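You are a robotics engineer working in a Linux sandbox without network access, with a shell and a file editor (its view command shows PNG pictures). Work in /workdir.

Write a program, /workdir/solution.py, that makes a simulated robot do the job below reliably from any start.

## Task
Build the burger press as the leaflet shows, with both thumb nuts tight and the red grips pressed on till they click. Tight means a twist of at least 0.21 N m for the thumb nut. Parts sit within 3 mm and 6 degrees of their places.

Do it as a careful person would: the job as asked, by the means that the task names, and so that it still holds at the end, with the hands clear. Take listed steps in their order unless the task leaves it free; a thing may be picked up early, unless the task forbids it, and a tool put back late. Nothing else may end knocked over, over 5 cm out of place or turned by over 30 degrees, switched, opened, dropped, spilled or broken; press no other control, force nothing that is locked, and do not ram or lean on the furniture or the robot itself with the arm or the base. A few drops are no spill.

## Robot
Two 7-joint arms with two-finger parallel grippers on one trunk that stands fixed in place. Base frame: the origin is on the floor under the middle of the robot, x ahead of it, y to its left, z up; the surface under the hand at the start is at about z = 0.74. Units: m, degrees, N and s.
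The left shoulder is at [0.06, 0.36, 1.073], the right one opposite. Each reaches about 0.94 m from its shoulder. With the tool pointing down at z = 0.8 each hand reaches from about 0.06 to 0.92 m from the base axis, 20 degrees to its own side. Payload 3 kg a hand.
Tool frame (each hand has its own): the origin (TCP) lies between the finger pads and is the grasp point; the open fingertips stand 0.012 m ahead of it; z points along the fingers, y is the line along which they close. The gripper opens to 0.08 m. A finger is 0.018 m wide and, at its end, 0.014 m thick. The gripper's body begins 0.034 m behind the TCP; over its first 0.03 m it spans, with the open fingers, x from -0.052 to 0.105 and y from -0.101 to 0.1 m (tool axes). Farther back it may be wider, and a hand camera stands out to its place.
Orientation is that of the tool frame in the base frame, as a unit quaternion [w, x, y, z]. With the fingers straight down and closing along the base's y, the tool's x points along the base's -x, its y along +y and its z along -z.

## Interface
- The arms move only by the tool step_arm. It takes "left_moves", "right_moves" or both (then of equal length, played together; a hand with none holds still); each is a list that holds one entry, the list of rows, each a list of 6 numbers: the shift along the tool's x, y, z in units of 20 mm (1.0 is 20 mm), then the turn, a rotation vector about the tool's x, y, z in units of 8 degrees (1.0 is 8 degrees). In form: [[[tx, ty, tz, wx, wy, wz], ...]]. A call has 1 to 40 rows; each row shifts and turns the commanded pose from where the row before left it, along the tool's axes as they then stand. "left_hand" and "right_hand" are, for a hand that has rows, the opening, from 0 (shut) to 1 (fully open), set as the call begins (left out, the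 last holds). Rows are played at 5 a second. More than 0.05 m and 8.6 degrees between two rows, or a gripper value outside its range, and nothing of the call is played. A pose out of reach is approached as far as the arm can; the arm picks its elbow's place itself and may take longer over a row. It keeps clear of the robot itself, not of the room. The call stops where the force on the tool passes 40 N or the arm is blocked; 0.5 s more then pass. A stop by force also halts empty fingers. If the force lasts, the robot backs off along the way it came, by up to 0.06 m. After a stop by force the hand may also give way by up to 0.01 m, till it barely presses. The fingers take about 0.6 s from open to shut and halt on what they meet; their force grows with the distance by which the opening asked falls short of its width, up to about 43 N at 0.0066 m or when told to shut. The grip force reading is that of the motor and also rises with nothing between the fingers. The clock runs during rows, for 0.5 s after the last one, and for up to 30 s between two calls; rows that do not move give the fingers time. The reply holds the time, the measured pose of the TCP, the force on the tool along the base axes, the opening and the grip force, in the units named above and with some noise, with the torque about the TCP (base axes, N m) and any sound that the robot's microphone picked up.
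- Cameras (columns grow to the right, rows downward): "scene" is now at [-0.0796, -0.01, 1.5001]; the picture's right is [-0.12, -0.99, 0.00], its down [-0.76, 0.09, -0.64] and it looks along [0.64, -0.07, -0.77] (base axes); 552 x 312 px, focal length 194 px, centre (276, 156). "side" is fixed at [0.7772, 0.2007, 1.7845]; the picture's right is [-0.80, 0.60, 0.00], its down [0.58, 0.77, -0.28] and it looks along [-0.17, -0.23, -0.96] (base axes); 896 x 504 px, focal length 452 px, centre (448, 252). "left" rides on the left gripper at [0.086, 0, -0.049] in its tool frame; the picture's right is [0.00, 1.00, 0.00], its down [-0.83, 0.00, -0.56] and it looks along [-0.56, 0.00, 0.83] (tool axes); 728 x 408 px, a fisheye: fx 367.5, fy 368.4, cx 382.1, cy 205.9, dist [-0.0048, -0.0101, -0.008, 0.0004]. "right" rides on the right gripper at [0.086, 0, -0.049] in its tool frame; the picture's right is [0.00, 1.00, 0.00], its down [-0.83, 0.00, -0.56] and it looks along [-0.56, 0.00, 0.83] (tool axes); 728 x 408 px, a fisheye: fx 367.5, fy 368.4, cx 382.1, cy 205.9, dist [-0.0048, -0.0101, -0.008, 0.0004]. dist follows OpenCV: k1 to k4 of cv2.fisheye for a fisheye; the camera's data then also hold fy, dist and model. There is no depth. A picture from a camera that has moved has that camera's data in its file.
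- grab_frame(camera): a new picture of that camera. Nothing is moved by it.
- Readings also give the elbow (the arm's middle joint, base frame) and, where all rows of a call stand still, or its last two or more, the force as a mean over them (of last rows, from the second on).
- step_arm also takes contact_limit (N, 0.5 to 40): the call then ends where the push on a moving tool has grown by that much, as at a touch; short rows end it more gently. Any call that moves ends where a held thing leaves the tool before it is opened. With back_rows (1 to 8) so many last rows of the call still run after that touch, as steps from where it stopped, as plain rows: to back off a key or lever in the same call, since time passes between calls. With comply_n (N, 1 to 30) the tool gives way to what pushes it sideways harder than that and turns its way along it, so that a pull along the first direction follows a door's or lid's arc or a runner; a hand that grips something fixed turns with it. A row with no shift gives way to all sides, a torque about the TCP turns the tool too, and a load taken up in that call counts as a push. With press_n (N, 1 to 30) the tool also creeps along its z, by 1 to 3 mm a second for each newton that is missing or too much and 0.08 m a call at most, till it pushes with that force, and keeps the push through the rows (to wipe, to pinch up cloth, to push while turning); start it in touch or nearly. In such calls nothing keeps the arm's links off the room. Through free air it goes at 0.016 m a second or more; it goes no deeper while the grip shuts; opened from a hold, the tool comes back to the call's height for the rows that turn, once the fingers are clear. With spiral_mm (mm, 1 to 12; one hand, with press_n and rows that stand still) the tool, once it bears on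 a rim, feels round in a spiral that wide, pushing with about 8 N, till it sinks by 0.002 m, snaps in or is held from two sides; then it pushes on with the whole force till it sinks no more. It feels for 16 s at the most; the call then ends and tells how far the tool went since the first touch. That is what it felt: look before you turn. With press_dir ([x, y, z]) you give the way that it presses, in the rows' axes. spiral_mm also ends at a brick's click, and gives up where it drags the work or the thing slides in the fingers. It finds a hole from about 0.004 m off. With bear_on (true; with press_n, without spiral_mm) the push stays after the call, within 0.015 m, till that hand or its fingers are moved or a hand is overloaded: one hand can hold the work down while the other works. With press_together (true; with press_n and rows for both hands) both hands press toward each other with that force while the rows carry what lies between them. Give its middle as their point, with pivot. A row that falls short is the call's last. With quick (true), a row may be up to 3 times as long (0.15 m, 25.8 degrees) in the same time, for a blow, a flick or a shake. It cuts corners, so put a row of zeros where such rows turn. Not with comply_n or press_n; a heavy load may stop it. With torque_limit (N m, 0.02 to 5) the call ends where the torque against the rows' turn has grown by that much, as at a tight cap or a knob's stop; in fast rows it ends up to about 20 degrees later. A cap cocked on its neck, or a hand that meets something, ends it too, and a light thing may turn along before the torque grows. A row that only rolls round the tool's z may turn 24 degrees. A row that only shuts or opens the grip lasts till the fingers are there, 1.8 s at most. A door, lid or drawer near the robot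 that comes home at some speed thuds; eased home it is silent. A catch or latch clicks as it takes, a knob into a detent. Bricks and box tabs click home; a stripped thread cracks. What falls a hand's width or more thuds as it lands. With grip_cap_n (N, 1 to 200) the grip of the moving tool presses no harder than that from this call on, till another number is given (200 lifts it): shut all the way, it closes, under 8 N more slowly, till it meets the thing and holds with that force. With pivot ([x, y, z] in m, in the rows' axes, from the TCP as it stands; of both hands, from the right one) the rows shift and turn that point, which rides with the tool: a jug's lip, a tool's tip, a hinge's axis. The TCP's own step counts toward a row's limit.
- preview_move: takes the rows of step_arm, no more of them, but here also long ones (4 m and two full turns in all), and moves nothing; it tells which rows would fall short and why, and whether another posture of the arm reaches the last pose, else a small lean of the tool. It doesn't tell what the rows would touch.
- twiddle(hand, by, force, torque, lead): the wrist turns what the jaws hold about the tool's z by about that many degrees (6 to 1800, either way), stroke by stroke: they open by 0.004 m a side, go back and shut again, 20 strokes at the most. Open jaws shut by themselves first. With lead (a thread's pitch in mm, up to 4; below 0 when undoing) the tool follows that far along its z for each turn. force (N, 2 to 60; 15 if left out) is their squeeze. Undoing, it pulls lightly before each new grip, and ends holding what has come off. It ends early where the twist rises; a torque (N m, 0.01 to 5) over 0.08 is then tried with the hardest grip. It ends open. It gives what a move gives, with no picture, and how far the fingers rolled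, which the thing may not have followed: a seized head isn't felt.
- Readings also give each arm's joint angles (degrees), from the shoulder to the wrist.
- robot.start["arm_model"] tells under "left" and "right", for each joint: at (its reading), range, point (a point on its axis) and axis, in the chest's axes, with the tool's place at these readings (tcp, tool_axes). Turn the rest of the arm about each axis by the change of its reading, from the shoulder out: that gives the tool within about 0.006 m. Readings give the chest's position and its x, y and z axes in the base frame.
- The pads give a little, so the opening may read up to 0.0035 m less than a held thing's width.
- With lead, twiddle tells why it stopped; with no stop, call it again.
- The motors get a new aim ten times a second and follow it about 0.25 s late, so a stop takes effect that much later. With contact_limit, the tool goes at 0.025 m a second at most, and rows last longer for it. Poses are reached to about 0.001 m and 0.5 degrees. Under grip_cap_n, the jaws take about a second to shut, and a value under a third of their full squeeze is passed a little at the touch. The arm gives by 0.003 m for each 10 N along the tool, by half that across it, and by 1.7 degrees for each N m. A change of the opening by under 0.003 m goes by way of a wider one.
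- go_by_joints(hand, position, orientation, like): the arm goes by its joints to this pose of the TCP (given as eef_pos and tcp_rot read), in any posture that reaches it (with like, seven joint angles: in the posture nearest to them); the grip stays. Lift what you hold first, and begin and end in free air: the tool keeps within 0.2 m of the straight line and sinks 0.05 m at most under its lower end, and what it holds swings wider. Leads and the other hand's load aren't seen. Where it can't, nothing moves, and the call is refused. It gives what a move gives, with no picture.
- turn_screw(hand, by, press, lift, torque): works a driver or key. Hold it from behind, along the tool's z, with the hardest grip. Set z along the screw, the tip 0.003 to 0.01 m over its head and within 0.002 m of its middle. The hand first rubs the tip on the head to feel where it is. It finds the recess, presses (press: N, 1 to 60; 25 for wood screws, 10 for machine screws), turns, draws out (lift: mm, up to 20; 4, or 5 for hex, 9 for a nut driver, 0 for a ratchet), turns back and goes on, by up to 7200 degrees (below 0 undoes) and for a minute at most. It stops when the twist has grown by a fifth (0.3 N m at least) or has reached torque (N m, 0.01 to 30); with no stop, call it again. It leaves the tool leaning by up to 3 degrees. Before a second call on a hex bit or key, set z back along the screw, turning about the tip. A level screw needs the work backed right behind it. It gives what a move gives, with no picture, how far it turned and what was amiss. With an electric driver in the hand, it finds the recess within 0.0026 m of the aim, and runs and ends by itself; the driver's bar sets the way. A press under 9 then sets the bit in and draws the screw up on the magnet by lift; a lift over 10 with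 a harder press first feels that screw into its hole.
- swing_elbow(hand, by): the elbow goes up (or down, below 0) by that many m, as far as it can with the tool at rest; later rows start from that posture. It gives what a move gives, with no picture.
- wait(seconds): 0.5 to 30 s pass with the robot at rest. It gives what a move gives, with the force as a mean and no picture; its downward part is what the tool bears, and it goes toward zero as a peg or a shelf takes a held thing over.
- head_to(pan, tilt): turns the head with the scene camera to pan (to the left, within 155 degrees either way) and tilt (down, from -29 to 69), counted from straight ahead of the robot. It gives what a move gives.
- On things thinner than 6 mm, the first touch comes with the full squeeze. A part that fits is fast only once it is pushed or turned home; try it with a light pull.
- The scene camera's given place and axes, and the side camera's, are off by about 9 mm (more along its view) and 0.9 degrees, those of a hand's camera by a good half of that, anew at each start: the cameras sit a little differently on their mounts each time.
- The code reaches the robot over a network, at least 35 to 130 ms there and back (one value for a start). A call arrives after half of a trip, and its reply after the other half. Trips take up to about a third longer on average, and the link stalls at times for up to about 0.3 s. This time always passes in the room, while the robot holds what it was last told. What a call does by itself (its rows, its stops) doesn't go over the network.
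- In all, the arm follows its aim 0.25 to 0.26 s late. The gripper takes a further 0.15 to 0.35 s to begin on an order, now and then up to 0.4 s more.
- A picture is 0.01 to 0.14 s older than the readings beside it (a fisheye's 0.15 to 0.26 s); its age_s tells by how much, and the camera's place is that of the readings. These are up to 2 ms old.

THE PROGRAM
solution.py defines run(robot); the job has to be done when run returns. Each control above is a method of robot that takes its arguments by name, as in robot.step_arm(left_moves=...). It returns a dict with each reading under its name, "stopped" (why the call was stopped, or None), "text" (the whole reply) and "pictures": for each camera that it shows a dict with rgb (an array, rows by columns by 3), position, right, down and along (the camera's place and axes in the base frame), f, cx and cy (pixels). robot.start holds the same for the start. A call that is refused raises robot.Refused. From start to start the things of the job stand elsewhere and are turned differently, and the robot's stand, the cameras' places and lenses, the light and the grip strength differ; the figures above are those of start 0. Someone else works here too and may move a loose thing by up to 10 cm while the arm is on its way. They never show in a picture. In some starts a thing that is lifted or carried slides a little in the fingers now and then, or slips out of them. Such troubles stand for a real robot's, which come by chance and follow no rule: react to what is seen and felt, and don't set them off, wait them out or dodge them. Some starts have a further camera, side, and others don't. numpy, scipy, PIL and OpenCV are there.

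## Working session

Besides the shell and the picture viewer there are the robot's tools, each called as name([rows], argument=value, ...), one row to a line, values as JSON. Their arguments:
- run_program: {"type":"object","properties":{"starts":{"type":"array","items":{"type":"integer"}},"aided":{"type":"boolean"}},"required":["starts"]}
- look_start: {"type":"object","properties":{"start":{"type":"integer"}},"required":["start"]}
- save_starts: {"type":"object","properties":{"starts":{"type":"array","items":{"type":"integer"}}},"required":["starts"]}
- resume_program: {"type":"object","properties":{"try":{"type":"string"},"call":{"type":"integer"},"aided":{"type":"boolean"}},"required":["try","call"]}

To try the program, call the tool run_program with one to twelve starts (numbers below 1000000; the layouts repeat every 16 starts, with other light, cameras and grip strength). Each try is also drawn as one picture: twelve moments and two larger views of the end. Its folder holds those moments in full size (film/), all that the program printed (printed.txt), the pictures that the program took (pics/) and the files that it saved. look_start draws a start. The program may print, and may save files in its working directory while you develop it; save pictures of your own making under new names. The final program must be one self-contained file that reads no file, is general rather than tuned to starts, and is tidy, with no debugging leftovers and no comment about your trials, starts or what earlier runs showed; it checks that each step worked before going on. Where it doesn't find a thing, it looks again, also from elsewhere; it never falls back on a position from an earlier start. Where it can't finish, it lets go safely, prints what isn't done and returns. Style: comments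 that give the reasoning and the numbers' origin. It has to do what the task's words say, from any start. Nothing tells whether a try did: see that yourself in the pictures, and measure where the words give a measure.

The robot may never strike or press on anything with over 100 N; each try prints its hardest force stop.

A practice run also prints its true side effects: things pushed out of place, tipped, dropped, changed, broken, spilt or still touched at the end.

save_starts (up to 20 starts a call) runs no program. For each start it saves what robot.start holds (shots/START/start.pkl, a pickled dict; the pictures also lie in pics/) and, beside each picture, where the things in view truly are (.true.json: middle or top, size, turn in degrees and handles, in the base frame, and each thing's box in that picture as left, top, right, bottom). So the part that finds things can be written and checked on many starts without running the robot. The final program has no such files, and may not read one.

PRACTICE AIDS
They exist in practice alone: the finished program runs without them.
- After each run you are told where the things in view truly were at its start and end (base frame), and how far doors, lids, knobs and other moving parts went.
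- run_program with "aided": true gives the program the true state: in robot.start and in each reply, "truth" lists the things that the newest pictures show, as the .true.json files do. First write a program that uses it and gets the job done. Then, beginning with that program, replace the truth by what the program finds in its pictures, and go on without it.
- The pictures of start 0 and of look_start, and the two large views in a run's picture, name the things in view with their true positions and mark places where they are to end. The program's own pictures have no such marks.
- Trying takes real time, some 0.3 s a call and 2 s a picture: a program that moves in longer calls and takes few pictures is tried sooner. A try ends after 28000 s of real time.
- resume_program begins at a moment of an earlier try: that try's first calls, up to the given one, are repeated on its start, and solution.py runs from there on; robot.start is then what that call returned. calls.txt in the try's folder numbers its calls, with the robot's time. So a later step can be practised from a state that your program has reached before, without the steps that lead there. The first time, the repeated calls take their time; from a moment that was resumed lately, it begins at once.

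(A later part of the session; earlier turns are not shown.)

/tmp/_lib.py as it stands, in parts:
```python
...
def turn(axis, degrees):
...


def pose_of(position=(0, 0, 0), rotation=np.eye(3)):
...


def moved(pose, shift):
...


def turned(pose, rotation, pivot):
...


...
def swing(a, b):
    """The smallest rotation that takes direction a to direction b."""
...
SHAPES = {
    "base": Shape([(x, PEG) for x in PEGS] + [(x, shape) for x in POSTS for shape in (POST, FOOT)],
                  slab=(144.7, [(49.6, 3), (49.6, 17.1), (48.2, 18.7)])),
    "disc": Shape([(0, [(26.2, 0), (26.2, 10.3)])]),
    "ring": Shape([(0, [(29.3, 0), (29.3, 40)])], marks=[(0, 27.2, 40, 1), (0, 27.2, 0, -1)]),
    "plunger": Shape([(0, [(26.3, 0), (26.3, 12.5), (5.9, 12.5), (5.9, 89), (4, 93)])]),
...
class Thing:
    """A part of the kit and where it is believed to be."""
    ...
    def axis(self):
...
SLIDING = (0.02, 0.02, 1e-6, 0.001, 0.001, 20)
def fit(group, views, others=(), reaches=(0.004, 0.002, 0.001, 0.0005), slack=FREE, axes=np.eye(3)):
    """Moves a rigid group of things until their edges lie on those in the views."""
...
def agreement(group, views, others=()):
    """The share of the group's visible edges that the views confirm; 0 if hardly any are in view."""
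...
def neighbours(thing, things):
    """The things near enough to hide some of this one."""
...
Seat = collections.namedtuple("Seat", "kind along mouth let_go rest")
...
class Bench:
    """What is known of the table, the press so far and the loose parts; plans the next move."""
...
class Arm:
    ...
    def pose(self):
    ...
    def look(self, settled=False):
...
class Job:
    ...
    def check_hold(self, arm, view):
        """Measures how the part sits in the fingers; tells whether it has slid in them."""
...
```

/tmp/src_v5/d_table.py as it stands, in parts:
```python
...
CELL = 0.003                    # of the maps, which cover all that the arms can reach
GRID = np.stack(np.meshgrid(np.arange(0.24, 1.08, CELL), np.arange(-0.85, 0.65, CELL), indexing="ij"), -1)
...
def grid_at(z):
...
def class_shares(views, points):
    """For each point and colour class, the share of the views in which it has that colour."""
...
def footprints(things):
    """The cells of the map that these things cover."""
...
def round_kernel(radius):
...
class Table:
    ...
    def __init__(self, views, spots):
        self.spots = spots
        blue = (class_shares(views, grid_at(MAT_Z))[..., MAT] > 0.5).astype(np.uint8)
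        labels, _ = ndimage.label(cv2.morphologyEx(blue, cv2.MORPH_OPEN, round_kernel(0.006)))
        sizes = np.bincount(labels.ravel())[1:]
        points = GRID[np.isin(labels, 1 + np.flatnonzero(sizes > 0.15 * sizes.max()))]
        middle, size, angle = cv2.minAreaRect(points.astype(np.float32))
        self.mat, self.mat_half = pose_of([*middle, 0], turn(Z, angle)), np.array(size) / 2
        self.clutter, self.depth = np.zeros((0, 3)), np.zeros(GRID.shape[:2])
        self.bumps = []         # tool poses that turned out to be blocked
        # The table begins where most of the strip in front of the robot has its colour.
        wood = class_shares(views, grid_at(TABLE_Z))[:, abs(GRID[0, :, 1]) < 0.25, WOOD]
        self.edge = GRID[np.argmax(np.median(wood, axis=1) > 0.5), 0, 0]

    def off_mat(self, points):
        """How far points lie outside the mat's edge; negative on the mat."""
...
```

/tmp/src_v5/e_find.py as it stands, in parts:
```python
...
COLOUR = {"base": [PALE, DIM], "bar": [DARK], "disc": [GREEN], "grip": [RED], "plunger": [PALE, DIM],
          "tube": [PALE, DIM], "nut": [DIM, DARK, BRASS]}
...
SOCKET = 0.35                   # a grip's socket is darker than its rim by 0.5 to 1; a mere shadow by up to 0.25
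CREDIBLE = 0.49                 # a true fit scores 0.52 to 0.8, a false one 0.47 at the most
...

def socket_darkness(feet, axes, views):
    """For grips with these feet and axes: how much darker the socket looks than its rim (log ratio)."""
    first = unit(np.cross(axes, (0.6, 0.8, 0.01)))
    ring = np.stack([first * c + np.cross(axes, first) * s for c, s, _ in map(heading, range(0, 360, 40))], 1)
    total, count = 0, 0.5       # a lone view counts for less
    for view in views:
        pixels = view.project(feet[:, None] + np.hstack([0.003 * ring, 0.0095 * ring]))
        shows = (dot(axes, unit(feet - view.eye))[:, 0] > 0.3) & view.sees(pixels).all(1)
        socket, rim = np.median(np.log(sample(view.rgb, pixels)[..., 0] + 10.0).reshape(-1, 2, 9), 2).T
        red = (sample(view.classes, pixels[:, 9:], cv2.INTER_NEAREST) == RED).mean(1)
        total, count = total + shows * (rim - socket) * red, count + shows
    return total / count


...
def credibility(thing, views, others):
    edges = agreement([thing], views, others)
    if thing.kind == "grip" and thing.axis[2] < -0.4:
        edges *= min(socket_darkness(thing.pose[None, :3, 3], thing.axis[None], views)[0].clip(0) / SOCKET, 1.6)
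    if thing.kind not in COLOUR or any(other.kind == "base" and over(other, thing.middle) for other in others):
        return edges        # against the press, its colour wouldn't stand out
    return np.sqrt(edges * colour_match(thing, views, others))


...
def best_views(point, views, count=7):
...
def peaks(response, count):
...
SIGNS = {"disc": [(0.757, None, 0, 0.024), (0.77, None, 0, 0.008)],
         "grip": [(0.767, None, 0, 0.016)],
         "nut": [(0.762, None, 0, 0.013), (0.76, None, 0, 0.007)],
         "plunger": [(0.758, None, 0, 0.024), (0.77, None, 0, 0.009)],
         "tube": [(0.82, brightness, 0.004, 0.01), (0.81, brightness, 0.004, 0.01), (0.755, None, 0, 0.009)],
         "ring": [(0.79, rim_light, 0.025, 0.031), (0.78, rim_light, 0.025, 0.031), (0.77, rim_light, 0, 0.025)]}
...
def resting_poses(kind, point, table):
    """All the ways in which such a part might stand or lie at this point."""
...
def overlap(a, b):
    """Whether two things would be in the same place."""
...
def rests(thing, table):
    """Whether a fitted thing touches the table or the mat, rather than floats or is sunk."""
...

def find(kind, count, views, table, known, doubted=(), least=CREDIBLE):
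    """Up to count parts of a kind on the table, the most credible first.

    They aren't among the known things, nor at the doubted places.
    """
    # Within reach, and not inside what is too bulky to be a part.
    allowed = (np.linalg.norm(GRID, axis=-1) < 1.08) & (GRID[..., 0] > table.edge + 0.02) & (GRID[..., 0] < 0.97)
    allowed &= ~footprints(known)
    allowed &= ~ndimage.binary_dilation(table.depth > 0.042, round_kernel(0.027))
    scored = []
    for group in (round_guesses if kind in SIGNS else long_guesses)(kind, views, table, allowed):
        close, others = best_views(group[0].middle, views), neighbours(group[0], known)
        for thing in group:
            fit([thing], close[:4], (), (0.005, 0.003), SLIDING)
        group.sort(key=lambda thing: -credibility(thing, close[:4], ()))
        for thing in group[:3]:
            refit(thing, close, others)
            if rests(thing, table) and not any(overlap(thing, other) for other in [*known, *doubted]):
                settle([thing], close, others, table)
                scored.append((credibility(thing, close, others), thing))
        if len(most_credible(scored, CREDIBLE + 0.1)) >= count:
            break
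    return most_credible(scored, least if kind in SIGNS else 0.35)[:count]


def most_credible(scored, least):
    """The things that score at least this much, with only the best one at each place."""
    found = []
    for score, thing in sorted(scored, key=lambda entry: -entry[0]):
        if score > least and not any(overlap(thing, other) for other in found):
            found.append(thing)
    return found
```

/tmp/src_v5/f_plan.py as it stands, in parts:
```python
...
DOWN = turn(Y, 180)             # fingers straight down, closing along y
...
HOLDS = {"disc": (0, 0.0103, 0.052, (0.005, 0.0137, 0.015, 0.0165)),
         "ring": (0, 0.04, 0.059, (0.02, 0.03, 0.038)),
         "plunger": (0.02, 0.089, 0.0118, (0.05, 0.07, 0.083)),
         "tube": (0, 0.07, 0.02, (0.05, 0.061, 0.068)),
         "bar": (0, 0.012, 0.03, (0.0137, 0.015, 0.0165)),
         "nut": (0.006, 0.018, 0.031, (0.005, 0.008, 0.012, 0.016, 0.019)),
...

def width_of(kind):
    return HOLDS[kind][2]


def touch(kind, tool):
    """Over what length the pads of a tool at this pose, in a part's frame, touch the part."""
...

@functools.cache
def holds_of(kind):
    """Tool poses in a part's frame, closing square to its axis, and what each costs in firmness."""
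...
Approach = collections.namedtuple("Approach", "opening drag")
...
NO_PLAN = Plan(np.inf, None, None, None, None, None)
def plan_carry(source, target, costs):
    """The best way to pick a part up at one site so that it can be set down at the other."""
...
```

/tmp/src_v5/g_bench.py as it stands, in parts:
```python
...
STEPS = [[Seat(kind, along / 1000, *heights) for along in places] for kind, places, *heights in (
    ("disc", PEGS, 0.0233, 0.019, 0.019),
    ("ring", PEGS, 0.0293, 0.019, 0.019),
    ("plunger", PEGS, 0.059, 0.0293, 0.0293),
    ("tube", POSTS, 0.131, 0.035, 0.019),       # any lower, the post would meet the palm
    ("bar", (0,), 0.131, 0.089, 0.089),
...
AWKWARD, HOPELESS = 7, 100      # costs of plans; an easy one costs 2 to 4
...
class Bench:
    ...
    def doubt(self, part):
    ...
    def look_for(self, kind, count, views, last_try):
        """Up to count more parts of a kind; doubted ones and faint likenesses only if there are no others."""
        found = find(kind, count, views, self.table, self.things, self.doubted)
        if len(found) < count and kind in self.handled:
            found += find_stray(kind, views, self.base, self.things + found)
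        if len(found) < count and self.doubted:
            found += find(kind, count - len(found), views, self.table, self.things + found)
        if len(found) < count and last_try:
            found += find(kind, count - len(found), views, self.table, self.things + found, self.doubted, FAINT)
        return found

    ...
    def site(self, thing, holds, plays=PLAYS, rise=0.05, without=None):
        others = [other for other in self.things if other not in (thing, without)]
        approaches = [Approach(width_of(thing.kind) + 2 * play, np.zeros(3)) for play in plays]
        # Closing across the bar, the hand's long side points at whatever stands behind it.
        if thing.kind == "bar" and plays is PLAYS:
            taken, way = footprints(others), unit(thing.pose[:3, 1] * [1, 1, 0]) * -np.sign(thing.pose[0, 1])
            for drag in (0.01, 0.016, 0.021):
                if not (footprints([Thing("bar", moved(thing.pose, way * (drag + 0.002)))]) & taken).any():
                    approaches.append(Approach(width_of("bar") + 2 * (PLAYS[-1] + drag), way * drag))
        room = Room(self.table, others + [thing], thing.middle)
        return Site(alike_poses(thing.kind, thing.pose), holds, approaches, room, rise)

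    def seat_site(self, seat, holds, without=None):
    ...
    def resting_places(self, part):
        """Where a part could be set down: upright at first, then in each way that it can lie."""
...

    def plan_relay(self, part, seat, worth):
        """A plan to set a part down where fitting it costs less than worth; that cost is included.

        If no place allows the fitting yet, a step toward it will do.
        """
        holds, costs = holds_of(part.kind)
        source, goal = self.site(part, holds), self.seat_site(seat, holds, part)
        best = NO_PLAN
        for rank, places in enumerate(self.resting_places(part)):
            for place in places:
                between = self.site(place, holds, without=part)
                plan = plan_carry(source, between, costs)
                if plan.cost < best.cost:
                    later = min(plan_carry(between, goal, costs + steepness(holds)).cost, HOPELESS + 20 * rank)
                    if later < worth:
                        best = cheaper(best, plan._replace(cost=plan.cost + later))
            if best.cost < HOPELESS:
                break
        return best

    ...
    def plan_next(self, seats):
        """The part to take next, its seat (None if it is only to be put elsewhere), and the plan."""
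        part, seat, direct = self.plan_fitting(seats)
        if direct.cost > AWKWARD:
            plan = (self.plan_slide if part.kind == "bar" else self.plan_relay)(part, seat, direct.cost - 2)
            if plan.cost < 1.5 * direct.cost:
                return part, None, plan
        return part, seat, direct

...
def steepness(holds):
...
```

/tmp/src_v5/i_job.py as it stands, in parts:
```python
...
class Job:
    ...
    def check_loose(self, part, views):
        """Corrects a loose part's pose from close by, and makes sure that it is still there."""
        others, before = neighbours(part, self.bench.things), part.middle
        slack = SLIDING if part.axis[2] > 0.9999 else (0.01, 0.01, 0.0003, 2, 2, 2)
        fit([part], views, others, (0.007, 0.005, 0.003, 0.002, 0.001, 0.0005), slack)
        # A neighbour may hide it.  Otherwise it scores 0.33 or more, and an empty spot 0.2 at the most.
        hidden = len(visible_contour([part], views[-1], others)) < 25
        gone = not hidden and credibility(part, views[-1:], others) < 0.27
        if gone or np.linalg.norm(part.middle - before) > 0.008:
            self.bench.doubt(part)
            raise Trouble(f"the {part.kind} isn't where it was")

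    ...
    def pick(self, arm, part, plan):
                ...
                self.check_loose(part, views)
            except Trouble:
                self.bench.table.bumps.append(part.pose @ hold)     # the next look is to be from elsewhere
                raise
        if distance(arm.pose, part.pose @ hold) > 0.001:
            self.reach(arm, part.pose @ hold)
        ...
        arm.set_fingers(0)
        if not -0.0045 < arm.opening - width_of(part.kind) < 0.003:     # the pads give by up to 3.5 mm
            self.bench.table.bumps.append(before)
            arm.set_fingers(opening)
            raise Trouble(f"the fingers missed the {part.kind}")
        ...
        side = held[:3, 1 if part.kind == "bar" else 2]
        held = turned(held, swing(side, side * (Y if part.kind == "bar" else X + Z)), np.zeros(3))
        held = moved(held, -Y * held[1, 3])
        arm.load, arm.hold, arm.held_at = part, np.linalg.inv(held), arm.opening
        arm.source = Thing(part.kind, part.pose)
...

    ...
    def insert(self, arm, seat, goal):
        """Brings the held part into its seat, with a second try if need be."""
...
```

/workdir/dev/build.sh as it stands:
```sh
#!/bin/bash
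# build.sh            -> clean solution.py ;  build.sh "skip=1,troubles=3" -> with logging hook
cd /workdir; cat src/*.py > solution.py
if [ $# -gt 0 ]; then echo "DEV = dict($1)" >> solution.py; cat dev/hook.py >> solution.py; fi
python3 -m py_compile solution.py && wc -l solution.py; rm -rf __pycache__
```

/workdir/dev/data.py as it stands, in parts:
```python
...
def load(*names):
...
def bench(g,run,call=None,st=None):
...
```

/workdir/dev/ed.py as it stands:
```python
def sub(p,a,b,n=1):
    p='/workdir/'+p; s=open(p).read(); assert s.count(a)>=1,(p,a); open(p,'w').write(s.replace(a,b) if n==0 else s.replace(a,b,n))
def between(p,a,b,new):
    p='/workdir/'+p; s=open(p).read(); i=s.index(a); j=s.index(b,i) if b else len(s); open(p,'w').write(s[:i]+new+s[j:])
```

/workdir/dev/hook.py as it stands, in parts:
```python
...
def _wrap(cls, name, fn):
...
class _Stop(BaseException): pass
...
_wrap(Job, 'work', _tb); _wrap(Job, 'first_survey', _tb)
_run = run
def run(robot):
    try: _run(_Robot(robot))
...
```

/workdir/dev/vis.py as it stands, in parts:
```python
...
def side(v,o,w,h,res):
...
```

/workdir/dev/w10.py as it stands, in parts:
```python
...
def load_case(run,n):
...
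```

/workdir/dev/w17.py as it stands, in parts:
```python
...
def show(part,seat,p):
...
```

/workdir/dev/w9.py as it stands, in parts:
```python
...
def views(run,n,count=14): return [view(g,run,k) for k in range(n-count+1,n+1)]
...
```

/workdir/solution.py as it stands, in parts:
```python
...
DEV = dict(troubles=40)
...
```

```bash
cd /workdir && export OMP_NUM_THREADS=1 OPENBLAS_NUM_THREADS=1; python3 - <<'E'
import sys; sys.path.insert(0,'dev')
from ed import *
f='src/e_find.py'
sub(f,'''def socket_darkness(feet, axes, views):
    """For grips with these feet and axes: how much darker the socket looks than its rim (log ratio)."""''',
'''def socket_darkness(feet, axes, views, unseen=0):
    """For grips with these feet and axes: how much darker the socket looks than its rim (log ratio)."""''')
sub(f,'''    return total / count
''','''    return np.where(count > 1, total / count, unseen)
''')
sub(f,'''        edges *= min(socket_darkness(thing.pose[None, :3, 3], thing.axis[None], views)[0].clip(0) / SOCKET, 1.6)
''','''        darkness = socket_darkness(thing.pose[None, :3, 3], thing.axis[None], views, unseen=SOCKET)[0]
        edges *= np.clip(darkness / SOCKET, 0, 1.6)
''')
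sub(f,'''def find(kind, count, views, table, known, doubted=(), least=CREDIBLE):''','''def open_ground(table, known):
    """The cells of the map where another part might be."""
    # Within reach, well on the table, which ends 0.28 m beside the mat, and not inside a bin.
    cells = (np.linalg.norm(GRID, axis=-1) < 1.08) & (GRID[..., 0] > table.edge + 0.02) & (GRID[..., 0] < 0.97)
    cells &= (table.off_mat(grid_at(0)) < 0.22) & ~footprints(known)
    return cells & ~ndimage.binary_dilation(table.depth > 0.042, round_kernel(0.027))


def find(kind, count, views, table, known, doubted=(), least=CREDIBLE):''')
sub(f,'''    # Within reach, and not inside what is too bulky to be a part.
    allowed = (np.linalg.norm(GRID, axis=-1) < 1.08) & (GRID[..., 0] > table.edge + 0.02) & (GRID[..., 0] < 0.97)
    allowed &= ~footprints(known)
    allowed &= ~ndimage.binary_dilation(table.depth > 0.042, round_kernel(0.027))
    scored = []
    for group in (round_guesses if kind in SIGNS else long_guesses)(kind, views, table, allowed):''','''    scored = []
    for group in (round_guesses if kind in SIGNS else long_guesses)(kind, views, table, open_ground(table, known)):''')
sub(f,'''def most_credible(scored, least):''','''def find_rolled(kind, views, table, known):
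    """A part, if any, that has rolled up against the leaflet or a bin.

    Half of its outline is lost there, so it is told by the colour that the place has gained.
    """
    gain = (class_shares(views, grid_at(0.755)) - table.first_shares)[..., COLOUR[kind]].sum(-1)
    gain = cv2.GaussianBlur(gain * open_ground(table, known), (0, 0), 0.009 / CELL)
    beside = ndimage.binary_dilation(table.depth > 0, round_kernel(0.036))
    scored = []
    for cell in peaks(gain * (gain > 0.3) * beside, 3):
        group = resting_poses(kind, np.r_[GRID[cell], 0], table)
        close, others = best_views(group[0].middle, views), neighbours(group[0], known)
        for thing in group:
            fit([thing], close, others, (0.005, 0.003, 0.002, 0.001), SLIDING)
            if rests(thing, table) and not any(overlap(thing, other) for other in known):
                scored.append((credibility(thing, close, others), thing))
    return most_credible(scored, 0.6 * CREDIBLE)[:1]


def most_credible(scored, least):''')
f='src/d_table.py'
sub(f,'''        # The table begins where most''','''        self.first_shares = class_shares(views, grid_at(0.755))     # to tell later what has changed
        # The table begins where most''')
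f='src/g_bench.py'
sub(f,'''        if len(found) < count and self.doubted:
''','''        if len(found) < count and kind in COLOUR and kind in SIGNS:
            found += find_rolled(kind, views, self.table, self.things + found)
        if len(found) < count and self.doubted:
''')
sub(f,'''        approaches = [Approach(width_of(thing.kind) + 2 * play, np.zeros(3)) for play in plays]
''','''        approaches = [Approach(min(width_of(thing.kind, holds[0]) + 2 * play, 0.08), np.zeros(3)) for play in plays]
''')
sub(f,'''    def plan_relay(self, part, seat, worth):
''','''    def plan_relay(self, part, seat, worth, by_ends=False):
''')
sub(f,'''        holds, costs = holds_of(part.kind)
        source, goal = self.site(part, holds), self.seat_site(seat, holds, part)
        best = NO_PLAN
        for rank, places in enumerate(self.resting_places(part)):
            for place in places:
                between = self.site(place, holds, without=part)
                plan = plan_carry(source, between, costs)
                if plan.cost < best.cost:
                    later = min(plan_carry(between, goal, costs + steepness(holds)).cost, HOPELESS + 20 * rank)
                    if later < worth:
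''','''        holds, costs = holds_of(part.kind)
        carrying, carrying_costs = end_holds(part.kind) if by_ends else (holds, costs)
        source, goal = self.site(part, carrying), self.seat_site(seat, holds, part)
        best = NO_PLAN
        for rank, places in enumerate(self.resting_places(part)):
            for place in places:
                plan = plan_carry(source, self.site(place, carrying, without=part), carrying_costs)
                if plan.cost < best.cost:
                    fitting = plan_carry(self.site(place, holds, without=part), goal, costs + steepness(holds))
                    later = min(fitting.cost, HOPELESS + 20 * rank)
                    if later < worth:
''')
sub(f,'''            if plan.cost < 1.5 * direct.cost:
''','''            if plan.hand is None and direct.hand is None and part.kind in BY_ENDS:
                plan = self.plan_relay(part, seat, np.inf, by_ends=True)
            if plan.cost < 1.5 * direct.cost:
''')
f='src/f_plan.py'
sub(f,'''

def width_of(kind):
    return HOLDS[kind][2]
''','''BY_ENDS = ("tube", "disc", "nut")     # these roll, and have flat ends that the fingers can span


def width_of(kind, hold=DOWN):
    """A part's width between the pads, which may also close along its axis."""
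    return SHAPES[kind].height if abs(hold[2, 1]) > 0.9 else HOLDS[kind][2]
''')
sub(f,'''@functools.cache
def pinches():''','''def end_holds(kind):
    """Holds on both ends, for a part that lies too close along a wall to be held across."""
    rotation, backs = turn(X, 90), np.array([0.004, 0.008, 0.013])
    middle = Z * SHAPES[kind].height / 2
    return np.array([pose_of(middle - back * rotation[:, 2], rotation) for back in backs]), 200 * backs


@functools.cache
def pinches():''')
f='src/i_job.py'
sub(f,'''        # A neighbour may hide it.  Otherwise it scores 0.33 or more, and an empty spot 0.2 at the most.
''','''        # A neighbour may hide it.  Otherwise it scores over 0.2 even in the hand's shadow, and an empty spot less.
''')
sub(f,"credibility(part, views[-1:], others) < 0.27","credibility(part, views[-1:], others) < 0.19")
sub(f,'''        if not -0.0045 < arm.opening - width_of(part.kind) < 0.003:     # the pads give by up to 3.5 mm
            self.bench.table.bumps.append(before)
''','''        if not -0.0045 < arm.opening - width_of(part.kind, hold) < 0.003:       # the pads give by up to 3.5 mm
            self.bench.table.bumps.append(before)
            self.bench.doubt(part)
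''')
sub(f,'''        held = turned(held, swing(side, side * (Y if part.kind == "bar" else X + Z)), np.zeros(3))
        held = moved(held, -Y * held[1, 3])
''','''        held = turned(held, swing(side, side * (Y if abs(side[1]) > 0.7 else X + Z)), np.zeros(3))
        held = moved(held, -Y * Thing(part.kind, held).middle[1])
''')
E
cat > dev/w25.py <<'E'
import sys; sys.path.insert(0,'/workdir/dev')
from w17 import *
np.set_printoptions(precision=4)
v0,_=load_case('030_start123',14); first=class_shares(v0,grid_at(.755)); del v0
f='/workdir/runs/030_start123/state0362.pkl'; st,tb=pickle.load(open(f,'rb')); tb['first_shares']=first
st['loose']=[x for x in st['loose'] if x[0]!='tube']; os.makedirs('/workdir/states',exist_ok=True); pickle.dump((st,tb),open('/workdir/states/s123_0373.pkl','wb'))
for n in (120,134,162,176):
    vs,b=load_case('030_start123',n); b.table.first_shares=first; b.loose=[t for t in b.loose if t.kind!='tube']; t0=time.time()
    r=find_rolled('tube',vs,b.table,b.things); print(n,[(t.middle,t.axis,credibility(t,best_views(t.middle,vs),())) for t in r],'%.0fs'%(time.time()-t0),flush=True)
    if n==120: keep=b,r
    print('   others',[(k,len(find_rolled(k,vs,b.table,b.things+r))) for k in ('tube','plunger','nut','grip','disc')])
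b,r=keep; b.loose+=r; step=[s for st in STEPS for s in st if s.kind=='tube' and s not in b.built]
for k in range(3):
    t0=time.time(); part,seat,p=b.plan_next(step); show(part,seat,p); print(p.approach,'%.0fs'%(time.time()-t0))
    if seat or p.hand is None: break
    part.pose=p.goal
E
time python3 dev/w25.py; sed -n 372,375p runs/030_start123/calls.txt | cut -c1-150
```

```text
120 [(array([0.9349, 0.4389, 0.75  ]), array([-0.0012, -1.    , -0.    ]), np.float64(0.28866768840799456))] 2s
   others [('tube', 1), ('plunger', 0), ('nut', 0), ('grip', 0), ('disc', 0)]
134 [(array([0.8698, 0.0738, 0.75  ]), array([-0.0141, -0.9999, -0.    ]), np.float64(0.3917411258966859))] 2s
   others [('tube', 0), ('plunger', 0), ('nut', 0), ('grip', 0), ('disc', 0)]
162 [(array([0.8691, 0.0741, 0.75  ]), array([-0.0399, -0.9992, -0.    ]), np.float64(0.41223369247189373))] 2s
   others [('tube', 0), ('plunger', 0), ('nut', 0), ('grip', 0), ('disc', 0)]
176 [(array([0.9334, 0.4376, 0.75  ]), array([ 0.0037, -1.    ,  0.    ]), np.float64(0.4031164516763018))] 2s
   others [('tube', 1), ('plunger', 0), ('nut', 0), ('grip', 0), ('disc', 0)]
PLAN tube [93.4858 43.8939 74.9989] tilt 90 0.125 None cost inf 
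None 16s
372 608.3 s step_arm
373 610.9 s wait
374 612.4 s step_arm
375 616.5 s step_arm
real	0m37.505s
user	0m36.743s
sys	0m0.933s
```

```bash
cd /workdir && export OMP_NUM_THREADS=1 OPENBLAS_NUM_THREADS=1; cat > dev/w26.py <<'E'
import sys; sys.path.insert(0,'/workdir/dev')
from w17 import *
np.set_printoptions(precision=3)
first=pickle.load(open('/workdir/states/s123_0373.pkl','rb'))[1]['first_shares']
for n in (120,134,148,162,176):
    vs,b=load_case('030_start123',n); table=b.table; known=[t for t in b.things if t.kind!='tube' or t not in b.loose]; kind='tube'
    gain = (class_shares(vs, grid_at(0.755)) - first)[..., COLOUR[kind]].sum(-1)
    gain = cv2.GaussianBlur(gain * open_ground(table, known), (0, 0), 0.009 / CELL)
    beside = ndimage.binary_dilation(table.depth > 0, round_kernel(0.036)); out=[]
    for cell in peaks(gain * (gain > 0.25) * beside, 4):
        group = resting_poses(kind, np.r_[GRID[cell], 0], table); close=best_views(group[0].middle,vs); sc=[]
        for t in group: fit([t], close, (), (0.005, 0.003, 0.002, 0.001), SLIDING); sc.append(credibility(t,close,()))
        t=group[np.argmax(sc)]
        out.append('%s g%.2f d%.3f cred %.2f agr %.2f'%(GRID[cell],gain[cell],table.depth[cell],max(sc),agreement([t],close)))
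    print(n,' | '.join(out),flush=True)
E
time python3 dev/w26.py
```

```text
120 [0.867 0.059] g0.71 d0.000 cred 0.39 agr 0.43 | [0.867 0.095] g0.66 d0.000 cred 0.39 agr 0.44 | [0.927 0.455] g0.47 d0.000 cred 0.43 agr 0.35 | [ 0.909 -0.568] g0.30 d0.000 cred 0.35 agr 0.32
134 [0.867 0.059] g0.71 d0.000 cred 0.40 agr 0.42 | [0.867 0.095] g0.64 d0.000 cred 0.41 agr 0.43
148 [0.867 0.059] g0.70 d0.000 cred 0.46 agr 0.45 | [0.867 0.095] g0.63 d0.000 cred 0.48 agr 0.45 | [ 0.96  -0.109] g0.40 d0.000 cred 0.20 agr 0.18 | [0.912 0.482] g0.34 d0.003 cred 0.35 agr 0.37
162 [0.867 0.059] g0.70 d0.000 cred 0.41 agr 0.46 | [0.867 0.095] g0.62 d0.000 cred 0.41 agr 0.46
176 [0.867 0.059] g0.72 d0.000 cred 0.37 agr 0.42 | [0.867 0.095] g0.67 d0.000 cred 0.39 agr 0.43 | [0.93  0.452] g0.49 d0.000 cred 0.43 agr 0.34 | [ 0.909 -0.568] g0.26 d0.000 cred 0.25 agr 0.22
real	0m12.629s
user	0m12.488s
sys	0m0.164s
```

```bash
cd /workdir && export OMP_NUM_THREADS=1 OPENBLAS_NUM_THREADS=1; python3 - <<'E'
import sys; sys.path.insert(0,'dev')
from ed import *
f='src/e_find.py'
sub(f,'''    for cell in peaks(gain * (gain > 0.3) * beside, 3):
''','''    for cell in peaks(gain * beside, 3):
''')
sub(f,'''                scored.append((credibility(thing, close, others), thing))
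    return most_credible(scored, 0.6 * CREDIBLE)[:1]
''','''                scored.append((gain[cell] * credibility(thing, close, others), thing))
    return most_credible(scored, 0.22)[:1]      # a part scores about 0.7 x 0.4, a bin's rim 0.5 x 0.4 at the most
''')
E
time python3 dev/w25.py
```

```text
120 [(array([0.8687, 0.0737, 0.75  ]), array([-0.0448, -0.999 ,  0.    ]), np.float64(0.39522664120460466))] 2s
   others [('tube', 0), ('plunger', 0), ('nut', 0), ('grip', 0), ('disc', 0)]
134 [(array([0.87 , 0.074, 0.75 ]), array([-0.0153, -0.9999, -0.    ]), np.float64(0.4021169809473122))] 3s
   others [('tube', 0), ('plunger', 0), ('nut', 0), ('grip', 0), ('disc', 0)]
162 [(array([0.8691, 0.0741, 0.75  ]), array([-0.0399, -0.9992, -0.    ]), np.float64(0.41223369247189373))] 3s
   others [('tube', 0), ('plunger', 0), ('nut', 0), ('grip', 0), ('disc', 0)]
176 [(array([0.8693, 0.0737, 0.75  ]), array([-0.0233, -0.9997, -0.    ]), np.float64(0.3623251602731976))] 2s
   others [('tube', 0), ('plunger', 0), ('nut', 0), ('grip', 0), ('disc', 0)]
PLAN tube [86.8743  7.3676 74.9989] tilt 90 RELAY left cost 17.1 tooltilt 40/0 goal [56.8 14.3 76. ] tilt 90
Approach(opening=0.08, drag=array([0., 0., 0.])) 28s
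PLAN tube [60.3 14.3 76. ] tilt 90 RELAY right cost 10.5 tooltilt 50/40 goal [51.  13.4 74. ] tilt 0
Approach(opening=0.04, drag=array([0., 0., 0.])) 13s
PLAN tube [51.  13.4 77.5] tilt 0 0.125 left cost 2.5 tooltilt 0/2 goal [60.7682 -3.5432 78.5466] tilt 2
Approach(opening=0.04, drag=array([0., 0., 0.])) 2s
real	1m12.700s
user	1m11.716s
sys	0m1.208s
```

```bash
cd /workdir && export OMP_NUM_THREADS=1 OPENBLAS_NUM_THREADS=1; grep -E "^PLAN.*grip" runs/030_start120/log.txt | head -4 | cut -c1-150; cat > dev/w27.py <<'E'
import sys; sys.path.insert(0,'/workdir/dev')
from w17 import *
run,call=sys.argv[1],int(sys.argv[2])
v0,_=load_case(run,14); st,tb=pickle.load(open(f'/workdir/runs/{run}/state{call:04d}.pkl','rb')); tb['first_shares']=class_shares(v0,grid_at(.755))
pickle.dump((st,tb),open(f'/workdir/states/s{run[-3:]}_{call:04d}.pkl','wb'))
E
bash dev/build.sh "troubles=6,until='bar',state='/workdir/states/s123_0373.pkl'"
```

```text
PLAN call 512 grip [55.7, -57.4, 76.6] -0.078 right cost 2.0 3.6s tilt 0 pitch -0 at [0.0, 0.0, 25.0] open 0.056 drag 0.000 goal [58.7, -34.9, 86.1]
PLAN call 538 grip [76.1, -57.1, 76.6] 0.0 right cost 2.2 2.3s tilt 0 pitch -0 at [0.0, 0.0, 25.0] open 0.056 drag 0.000 goal [58.7, -27.0, 86.1]
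PLAN call 564 grip [84.3, -49.6, 76.0] RELAY right cost 186.0 41.0s tilt 19 pitch -160 at [-1.7, 0.0, 11.3] open 0.056 drag 0.000 goal [42.0, -8.2, 77
PLAN call 597 grip [84.3, -49.6, 76.1] RELAY right cost 188.1 53.0s tilt 22 pitch -160 at [-1.7, 0.0, 11.3] open 0.056 drag 0.000 goal [42.0, -8.2, 77
2326 solution.py
```

resume_program(try="030_start123", call=373)

```text
start 123: the program ran to its end; ended at 981 s after 178 calls; force stops 0; side effects: none; picture: runs/031_start123/film.png
truly, at the start (base frame, m): press base middle [0.514, -0.117, 0.811], turned -138.0 degrees; mould disc middle [0.576, 0.218, 0.755], turned -96.0 degrees; mould ring middle [0.522, 0.14, 0.76], turned -166.0 degrees; plunger middle [0.529, -0.378, 0.792], turned 176.0 degrees; mould disc middle [0.756, -0.095, 0.755], turned -80.0 degrees; mould ring middle [0.687, 0.238, 0.77], turned 87.0 degrees; plunger middle [0.711, -0.221, 0.796], turned -75.0 degrees; mould disc middle [0.633, 0.096, 0.755], turned 95.0 degrees; mould ring middle [0.802, 0.184, 0.77], turned -90.0 degrees; plunger middle [0.847, -0.463, 0.796], turned -171.0 degrees; bridge bar middle [0.818, -0.12, 0.756], turned -89.0 degrees; spacer tube middle [0.838, 0.267, 0.785], turned 139.0 degrees; spacer tube middle [0.819, 0.065, 0.785], turned 110.0 degrees; palm grip middle [0.828, -0.383, 0.766], turned -107.0 degrees; palm grip middle [0.516, -0.3, 0.756], turned -97.0 degrees; palm grip middle [0.737, -0.396, 0.766], turned -18.0 degrees
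truly, at the end (base frame, m): press base middle [0.514, -0.119, 0.811], turned -138.0 degrees; mould disc middle [0.573, -0.067, 0.774], turned -86.0 degrees; mould ring middle [0.456, -0.171, 0.782], turned 131.0 degrees; plunger middle [0.454, -0.172, 0.819], turned -154.0 degrees; mould disc middle [0.515, -0.119, 0.77], turned -43.0 degrees; mould ring middle [0.573, -0.067, 0.788], turned 86.0 degrees; plunger middle [0.513, -0.12, 0.822], turned -103.0 degrees; mould disc middle [0.457, -0.17, 0.767], turned 73.0 degrees; mould ring middle [0.514, -0.119, 0.785], turned -115.0 degrees; plunger middle [0.571, -0.067, 0.825], turned -75.0 degrees; bridge bar middle [0.818, -0.12, 0.756], turned -89.0 degrees; spacer tube middle [0.42, -0.202, 0.795], turned 151.0 degrees; spacer tube middle [0.607, -0.035, 0.805], turned 6.0 degrees; palm grip middle [0.828, -0.383, 0.766], turned -107.0 degrees; palm grip middle [0.516, -0.3, 0.756], turned -97.0 degrees; palm grip middle [0.737, -0.396, 0.766], turned -18.0 degrees
Looking the table over again: no tube is to be seen.
Looking the table over again: the tube may have rolled since it was laid down.
Looking the table over again: the tube slipped.
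dev stop
```

```bash
cd /workdir; d=$(ls -d runs/* | tail -1); echo $d; grep -E "^(PLAN|TROUBLE|STOCK|  (LOOSE|HOLD|LOWER|SEATED))|_hand': 0.0|stopped in" $d/log.txt | cut -c1-170 | head -50
```

```text
runs/031_start123
TROUBLE no tube is to be seen
STOCK v14 missing {'tube': 1} 26s ba51,-12/2 ba82,-12 gr74,-40 gr83,-38 gr52,-30 nu64,-32 nu72,-50
STOCK v28 missing {} 34s ba51,-12/2 ba82,-12 gr74,-40 gr83,-38 gr52,-30 nu64,-32 nu72,-50 tu87,7/90
PLAN call 422 tube [87.1, 7.4, 75.0] RELAY left cost 19.3 29.3s tilt 40 pitch -180 at [0.0, 13.0, 35.0] open 0.080 drag 0.000 goal [56.8, 14.3, 76.0]
  LOOSE v29 tube moved [-0.0, 0.1, -0.1] cred 0.61 
  LOOSE v30 tube moved [0.4, -0.2, -0.1] cred 0.74 
 #430 746.8 l 2 {'left_hand': 0.0} [0.862, 0.0747, 0.7596] F [-0.1, 0.4, -0.4] w 0.07 j [61, -22, 8, -140] 
  HOLD v31 tube  foot by [-1.4, -0.0, -0.0] [-0.0, 2.0, -0.0] agr 0.62 
 #436 763.1 l 5 {'contact_limit': 3} [0.6031, 0.1423, 0.7738] F [-0.9, -0.3, -0.6] w 0.07 j [118, 9, 28, -76] stopped in row 5 (left hand): TOUCHh
TROUBLE the tube may have rolled since it was laid down
STOCK v45 missing {} 3s ba51,-12/2 ba82,-12 gr74,-40 gr83,-38 gr52,-30 nu64,-32 nu72,-50 tu60,14/89
PLAN call 464 tube [60.3, 14.3, 76.1] RELAY right cost 10.1 15.1s tilt 49 pitch -40 at [-5.8, 0.0, 67.9] open 0.040 drag 0.000 goal [51.0, 13.1, 74.0]
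  LOOSE v46 tube moved [-0.5, -0.6, -0.2] cred 0.77 
  LOOSE v47 tube moved [0.2, -0.2, -0.3] cred 0.83 
 #472 835.2 r 2 {'right_hand': 0.0} [0.5695, 0.1433, 0.7668] F [0.2, -0.2, 0.0] w 0.0179 j [96, -61, 13, -58] 
 #473 837.8 r 13  [0.5698, 0.1441, 0.8939] F [-0.2, 1.1, 0.3] w 0.0003 j [104, -58, 19, -71] stopped in row 11 (right hand): the held thing left the tool; the commanded p
TROUBLE the tube slipped
STOCK v61 missing {} 3s ba51,-12/2 ba82,-12 gr74,-40 gr83,-38 gr52,-30 nu64,-32 nu72,-50 tu61,14/89
PLAN call 500 tube [60.6, 14.4, 76.0] RELAY right cost 10.2 14.1s tilt 49 pitch -40 at [-5.8, 0.0, 67.9] open 0.040 drag 0.000 goal [51.0, 13.4, 74.0]
  LOOSE v62 tube moved [-0.4, -0.9, -0.1] cred 0.80 
  LOOSE v63 tube moved [0.2, -0.0, -0.4] cred 0.85 
 #510 912.7 r 2 {'right_hand': 0.0} [0.5737, 0.1426, 0.7661] F [-0.1, -0.4, 0.2] w 0.0179 j [96, -64, 10, -57] 
  HOLD v64 tube  foot by [0.0, 0.8, 0.0] [0.4, 0.0, -0.4] agr 0.53 
 #516 929.9 r 4 {'contact_limit': 3} [0.5108, 0.1278, 0.8086] F [-0.4, -0.7, 0.0] w 0.0179 j [109, 103, 48, -120] stopped in row 4 (right hand): TOUCH
  LOOSE v65 tube moved [0.2, 0.0, 0.0] cred 0.44 
PLAN call 520 tube [51.0, 13.4, 77.5] 0.125 left cost 2.5 2.2s tilt 0 pitch -0 at [0.0, 0.0, 68.0] open 0.040 drag 0.000 goal [60.8, -3.5, 78.6]
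  LOOSE v66 tube moved [0.6, -1.0, -0.0] cred 0.50 
  LOOSE v67 tube moved [0.1, 0.1, -0.0] cred 0.57 
 #532 955.9 l 2 {'left_hand': 0.0} [0.5116, 0.133, 0.8081] F [-0.1, 0.4, -0.2] w 0.0197 j [136, -5, 23, -41] 
  HOLD v68 tube  foot by [-0.8, -0.4, -0.0] [-0.0, 0.0, -0.0] agr 0.60 
  LOWER tube True calls 4 off [-0.1, 0.6, -0.8]
  SEATED v71 tube 0.125 True [-0.2, 0.6, 0.4] agr 0.56 
```

```bash
cd /workdir && python3 - <<'E'
import sys; sys.path.insert(0,'dev')
from ed import *
sub('dev/hook.py',"_run = run\n","""def _only(old, s):
    old(s); b = s.bench
    if DEV.get('only'):
        for i, t in enumerate([t for t in b.loose if t.kind == 'grip' and t.axis[2] > .9]):
            seat = Seat('grip', 9 + i, 0, 0, 0); b.loose.remove(t); b.built[seat] = t; b.fast.add(seat)
        Bench.next_step = lambda s: STEPS[-1][:1]
        Bench.follow_press = lambda *a, **k: True
        def stop(s, arm, seat, goal): s.check_hold(arm, arm.look()); raise _Stop()
        Job.mount = stop
_wrap(Job, 'first_survey', _only)
_run = run
""")
E
bash dev/build.sh "troubles=5,only=1"
```

```text
2336 solution.py
```

run_program(starts=[104,120,88], aided=true)

```text
start 104: the program ran to its end; ended at 536 s after 239 calls; force stops 0; side effects: none; picture: runs/032_start104/film.png
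truly, at the start (base frame, m): press base middle [0.588, -0.27, 0.815], turned -90.0 degrees; mould disc middle [0.563, -0.07, 0.755], turned -90.0 degrees; mould ring middle [0.473, -0.066, 0.76], turned -120.0 degrees; plunger middle [0.756, -0.649, 0.796], turned -25.0 degrees; mould disc middle [0.655, -0.044, 0.755], turned 71.0 degrees; mould ring middle [0.772, 0.112, 0.77], turned -117.0 degrees; plunger middle [0.527, -0.652, 0.796], turned -86.0 degrees; mould disc middle [0.739, 0.023, 0.755], turned 107.0 degrees; mould ring middle [0.594, 0.144, 0.767], turned -66.0 degrees; plunger middle [0.652, -0.504, 0.796], turned 44.0 degrees; bridge bar middle [0.795, -0.257, 0.756], turned -88.0 degrees; spacer tube middle [0.68, -0.249, 0.785], turned -112.0 degrees; spacer tube middle [0.551, 0.009, 0.785], turned -153.0 degrees; palm grip middle [0.844, -0.495, 0.76], turned 83.0 degrees; palm grip middle [0.557, -0.573, 0.766], turned 39.0 degrees; palm grip middle [0.761, -0.57, 0.766], turned 151.0 degrees
truly, at the end (base frame, m): press base middle [0.588, -0.27, 0.815], turned -90.0 degrees; mould disc middle [0.563, -0.07, 0.755], turned -90.0 degrees; mould ring middle [0.473, -0.066, 0.76], turned -120.0 degrees; plunger middle [0.756, -0.649, 0.796], turned -25.0 degrees; mould disc middle [0.655, -0.044, 0.755], turned 71.0 degrees; mould ring middle [0.772, 0.112, 0.77], turned -117.0 degrees; plunger middle [0.527, -0.652, 0.796], turned -86.0 degrees; mould disc middle [0.739, 0.023, 0.755], turned 107.0 degrees; mould ring middle [0.594, 0.144, 0.767], turned -66.0 degrees; plunger middle [0.652, -0.504, 0.796], turned 44.0 degrees; bridge bar middle [0.795, -0.257, 0.756], turned -88.0 degrees; spacer tube middle [0.68, -0.249, 0.785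], turned -112.0 degrees; spacer tube middle [0.551, 0.009, 0.785], turned -153.0 degrees; palm grip middle [0.419, -0.29, 0.756], turned 128.0 degrees; palm grip middle [0.557, -0.573, 0.766], turned 39.0 degrees; palm grip middle [0.761, -0.57, 0.766], turned 151.0 degrees
Looking the table over again: the grip may have rolled since it was laid down.
Looking the table over again: the grip isn't where it was.
Looking the table over again: the grip may have rolled since it was laid down.
Looking the table over again: the grip may have rolled since it was laid down.
Looking the table over again: the grip may have rolled since it was laid down.
Looking the table over again: the grip may have rolled since it was laid down.
dev stop

start 120: the program ran to its end; ended at 238 s after 116 calls; force stops 0; side effects: press grip0 is still touched; picture: runs/032_start120/film.png
truly, at the start (base frame, m): press base middle [0.588, -0.27, 0.815], turned -90.0 degrees; mould disc middle [0.563, -0.07, 0.755], turned -90.0 degrees; mould ring middle [0.473, -0.066, 0.76], turned -120.0 degrees; plunger middle [0.756, -0.649, 0.796], turned -25.0 degrees; mould disc middle [0.655, -0.044, 0.755], turned 71.0 degrees; mould ring middle [0.772, 0.112, 0.77], turned -117.0 degrees; plunger middle [0.527, -0.652, 0.796], turned -86.0 degrees; mould disc middle [0.739, 0.023, 0.755], turned 107.0 degrees; mould ring middle [0.594, 0.144, 0.767], turned -66.0 degrees; plunger middle [0.652, -0.504, 0.796], turned 44.0 degrees; bridge bar middle [0.795, -0.257, 0.756], turned -88.0 degrees; spacer tube middle [0.68, -0.249, 0.785], turned -112.0 degrees; spacer tube middle [0.551, 0.009, 0.785], turned -153.0 degrees; palm grip middle [0.844, -0.495, 0.76],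 turned 83.0 degrees; palm grip middle [0.557, -0.573, 0.766], turned 39.0 degrees; palm grip middle [0.761, -0.57, 0.766], turned 151.0 degrees
truly, at the end (base frame, m): press base middle [0.588, -0.27, 0.815], turned -90.0 degrees; mould disc middle [0.563, -0.07, 0.755], turned -90.0 degrees; mould ring middle [0.473, -0.066, 0.76], turned -120.0 degrees; plunger middle [0.756, -0.649, 0.796], turned -25.0 degrees; mould disc middle [0.655, -0.044, 0.755], turned 71.0 degrees; mould ring middle [0.772, 0.112, 0.77], turned -117.0 degrees; plunger middle [0.527, -0.652, 0.796], turned -86.0 degrees; mould disc middle [0.739, 0.023, 0.755], turned 107.0 degrees; mould ring middle [0.594, 0.144, 0.767], turned -66.0 degrees; plunger middle [0.652, -0.504, 0.796], turned 44.0 degrees; bridge bar middle [0.795, -0.257, 0.756], turned -88.0 degrees; spacer tube middle [0.68, -0.249, 0.785], turned -112.0 degrees; spacer tube middle [0.551, 0.009, 0.785], turned -153.0 degrees; palm grip middle [0.421, 0.085, 0.757], turned 151.0 degrees; palm grip middle [0.557, -0.573, 0.766], turned 39.0 degrees; palm grip middle [0.761, -0.57, 0.766], turned 151.0 degrees
Looking the table over again: the grip may have rolled since it was laid down.
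Looking the table over again: the grip may have rolled since it was laid down.
dev stop

start 88: the program ran to its end; ended at 563 s after 252 calls; force stops 0; side effects: none; picture: runs/032_start88/film.png
truly, at the start (base frame, m): press base middle [0.588, -0.27, 0.815], turned -90.0 degrees; mould disc middle [0.563, -0.07, 0.755], turned -90.0 degrees; mould ring middle [0.473, -0.066, 0.76], turned -120.0 degrees; plunger middle [0.756, -0.649, 0.796], turned -25.0 degrees; mould disc middle [0.655, -0.044, 0.755], turned 71.0 degrees; mould ring middle [0.772, 0.112, 0.77], turned -117.0 degrees; plunger middle [0.527, -0.652, 0.796], turned -86.0 degrees; mould disc middle [0.739, 0.023, 0.755], turned 107.0 degrees; mould ring middle [0.594, 0.144, 0.767], turned -66.0 degrees; plunger middle [0.652, -0.504, 0.796], turned 44.0 degrees; bridge bar middle [0.795, -0.257, 0.756], turned -88.0 degrees; spacer tube middle [0.68, -0.249, 0.785], turned -112.0 degrees; spacer tube middle [0.551, 0.009, 0.785], turned -153.0 degrees; palm grip middle [0.844, -0.495, 0.76], turned 83.0 degrees; palm grip middle [0.557, -0.573, 0.766], turned 39.0 degrees; palm grip middle [0.761, -0.57, 0.766], turned 151.0 degrees
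truly, at the end (base frame, m): press base middle [0.588, -0.27, 0.815], turned -90.0 degrees; mould disc middle [0.563, -0.07, 0.755], turned -90.0 degrees; mould ring middle [0.473, -0.066, 0.76], turned -120.0 degrees; plunger middle [0.756, -0.649, 0.796], turned -25.0 degrees; mould disc middle [0.655, -0.044, 0.755], turned 71.0 degrees; mould ring middle [0.772, 0.112, 0.77], turned -117.0 degrees; plunger middle [0.527, -0.652, 0.796], turned -86.0 degrees; mould disc middle [0.739, 0.023, 0.755], turned 107.0 degrees; mould ring middle [0.594, 0.144, 0.767], turned -66.0 degrees; plunger middle [0.652, -0.504, 0.796], turned 44.0 degrees; bridge bar middle [0.795, -0.257, 0.756], turned -88.0 degrees; spacer tube middle [0.68, -0.249, 0.785], turned -112.0 degrees; spacer tube middle [0.551, 0.009, 0.785], turned -153.0 degrees; palm grip middle [0.419, -0.293, 0.756], turned 174.0 degrees; palm grip middle [0.557, -0.573, 0.766], turned 39.0 degrees; palm grip middle [0.761, -0.57, 0.766], turned 151.0 degrees
Looking the table over again: the grip may have rolled since it was laid down.
Looking the table over again: the grip may have rolled since it was laid down.
Looking the table over again: the grip may have rolled since it was laid down.
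Looking the table over again: the grip may have rolled since it was laid down.
Looking the table over again: the grip may have rolled since it was laid down.
Looking the table over again: the grip may have rolled since it was laid down.
dev stop
```

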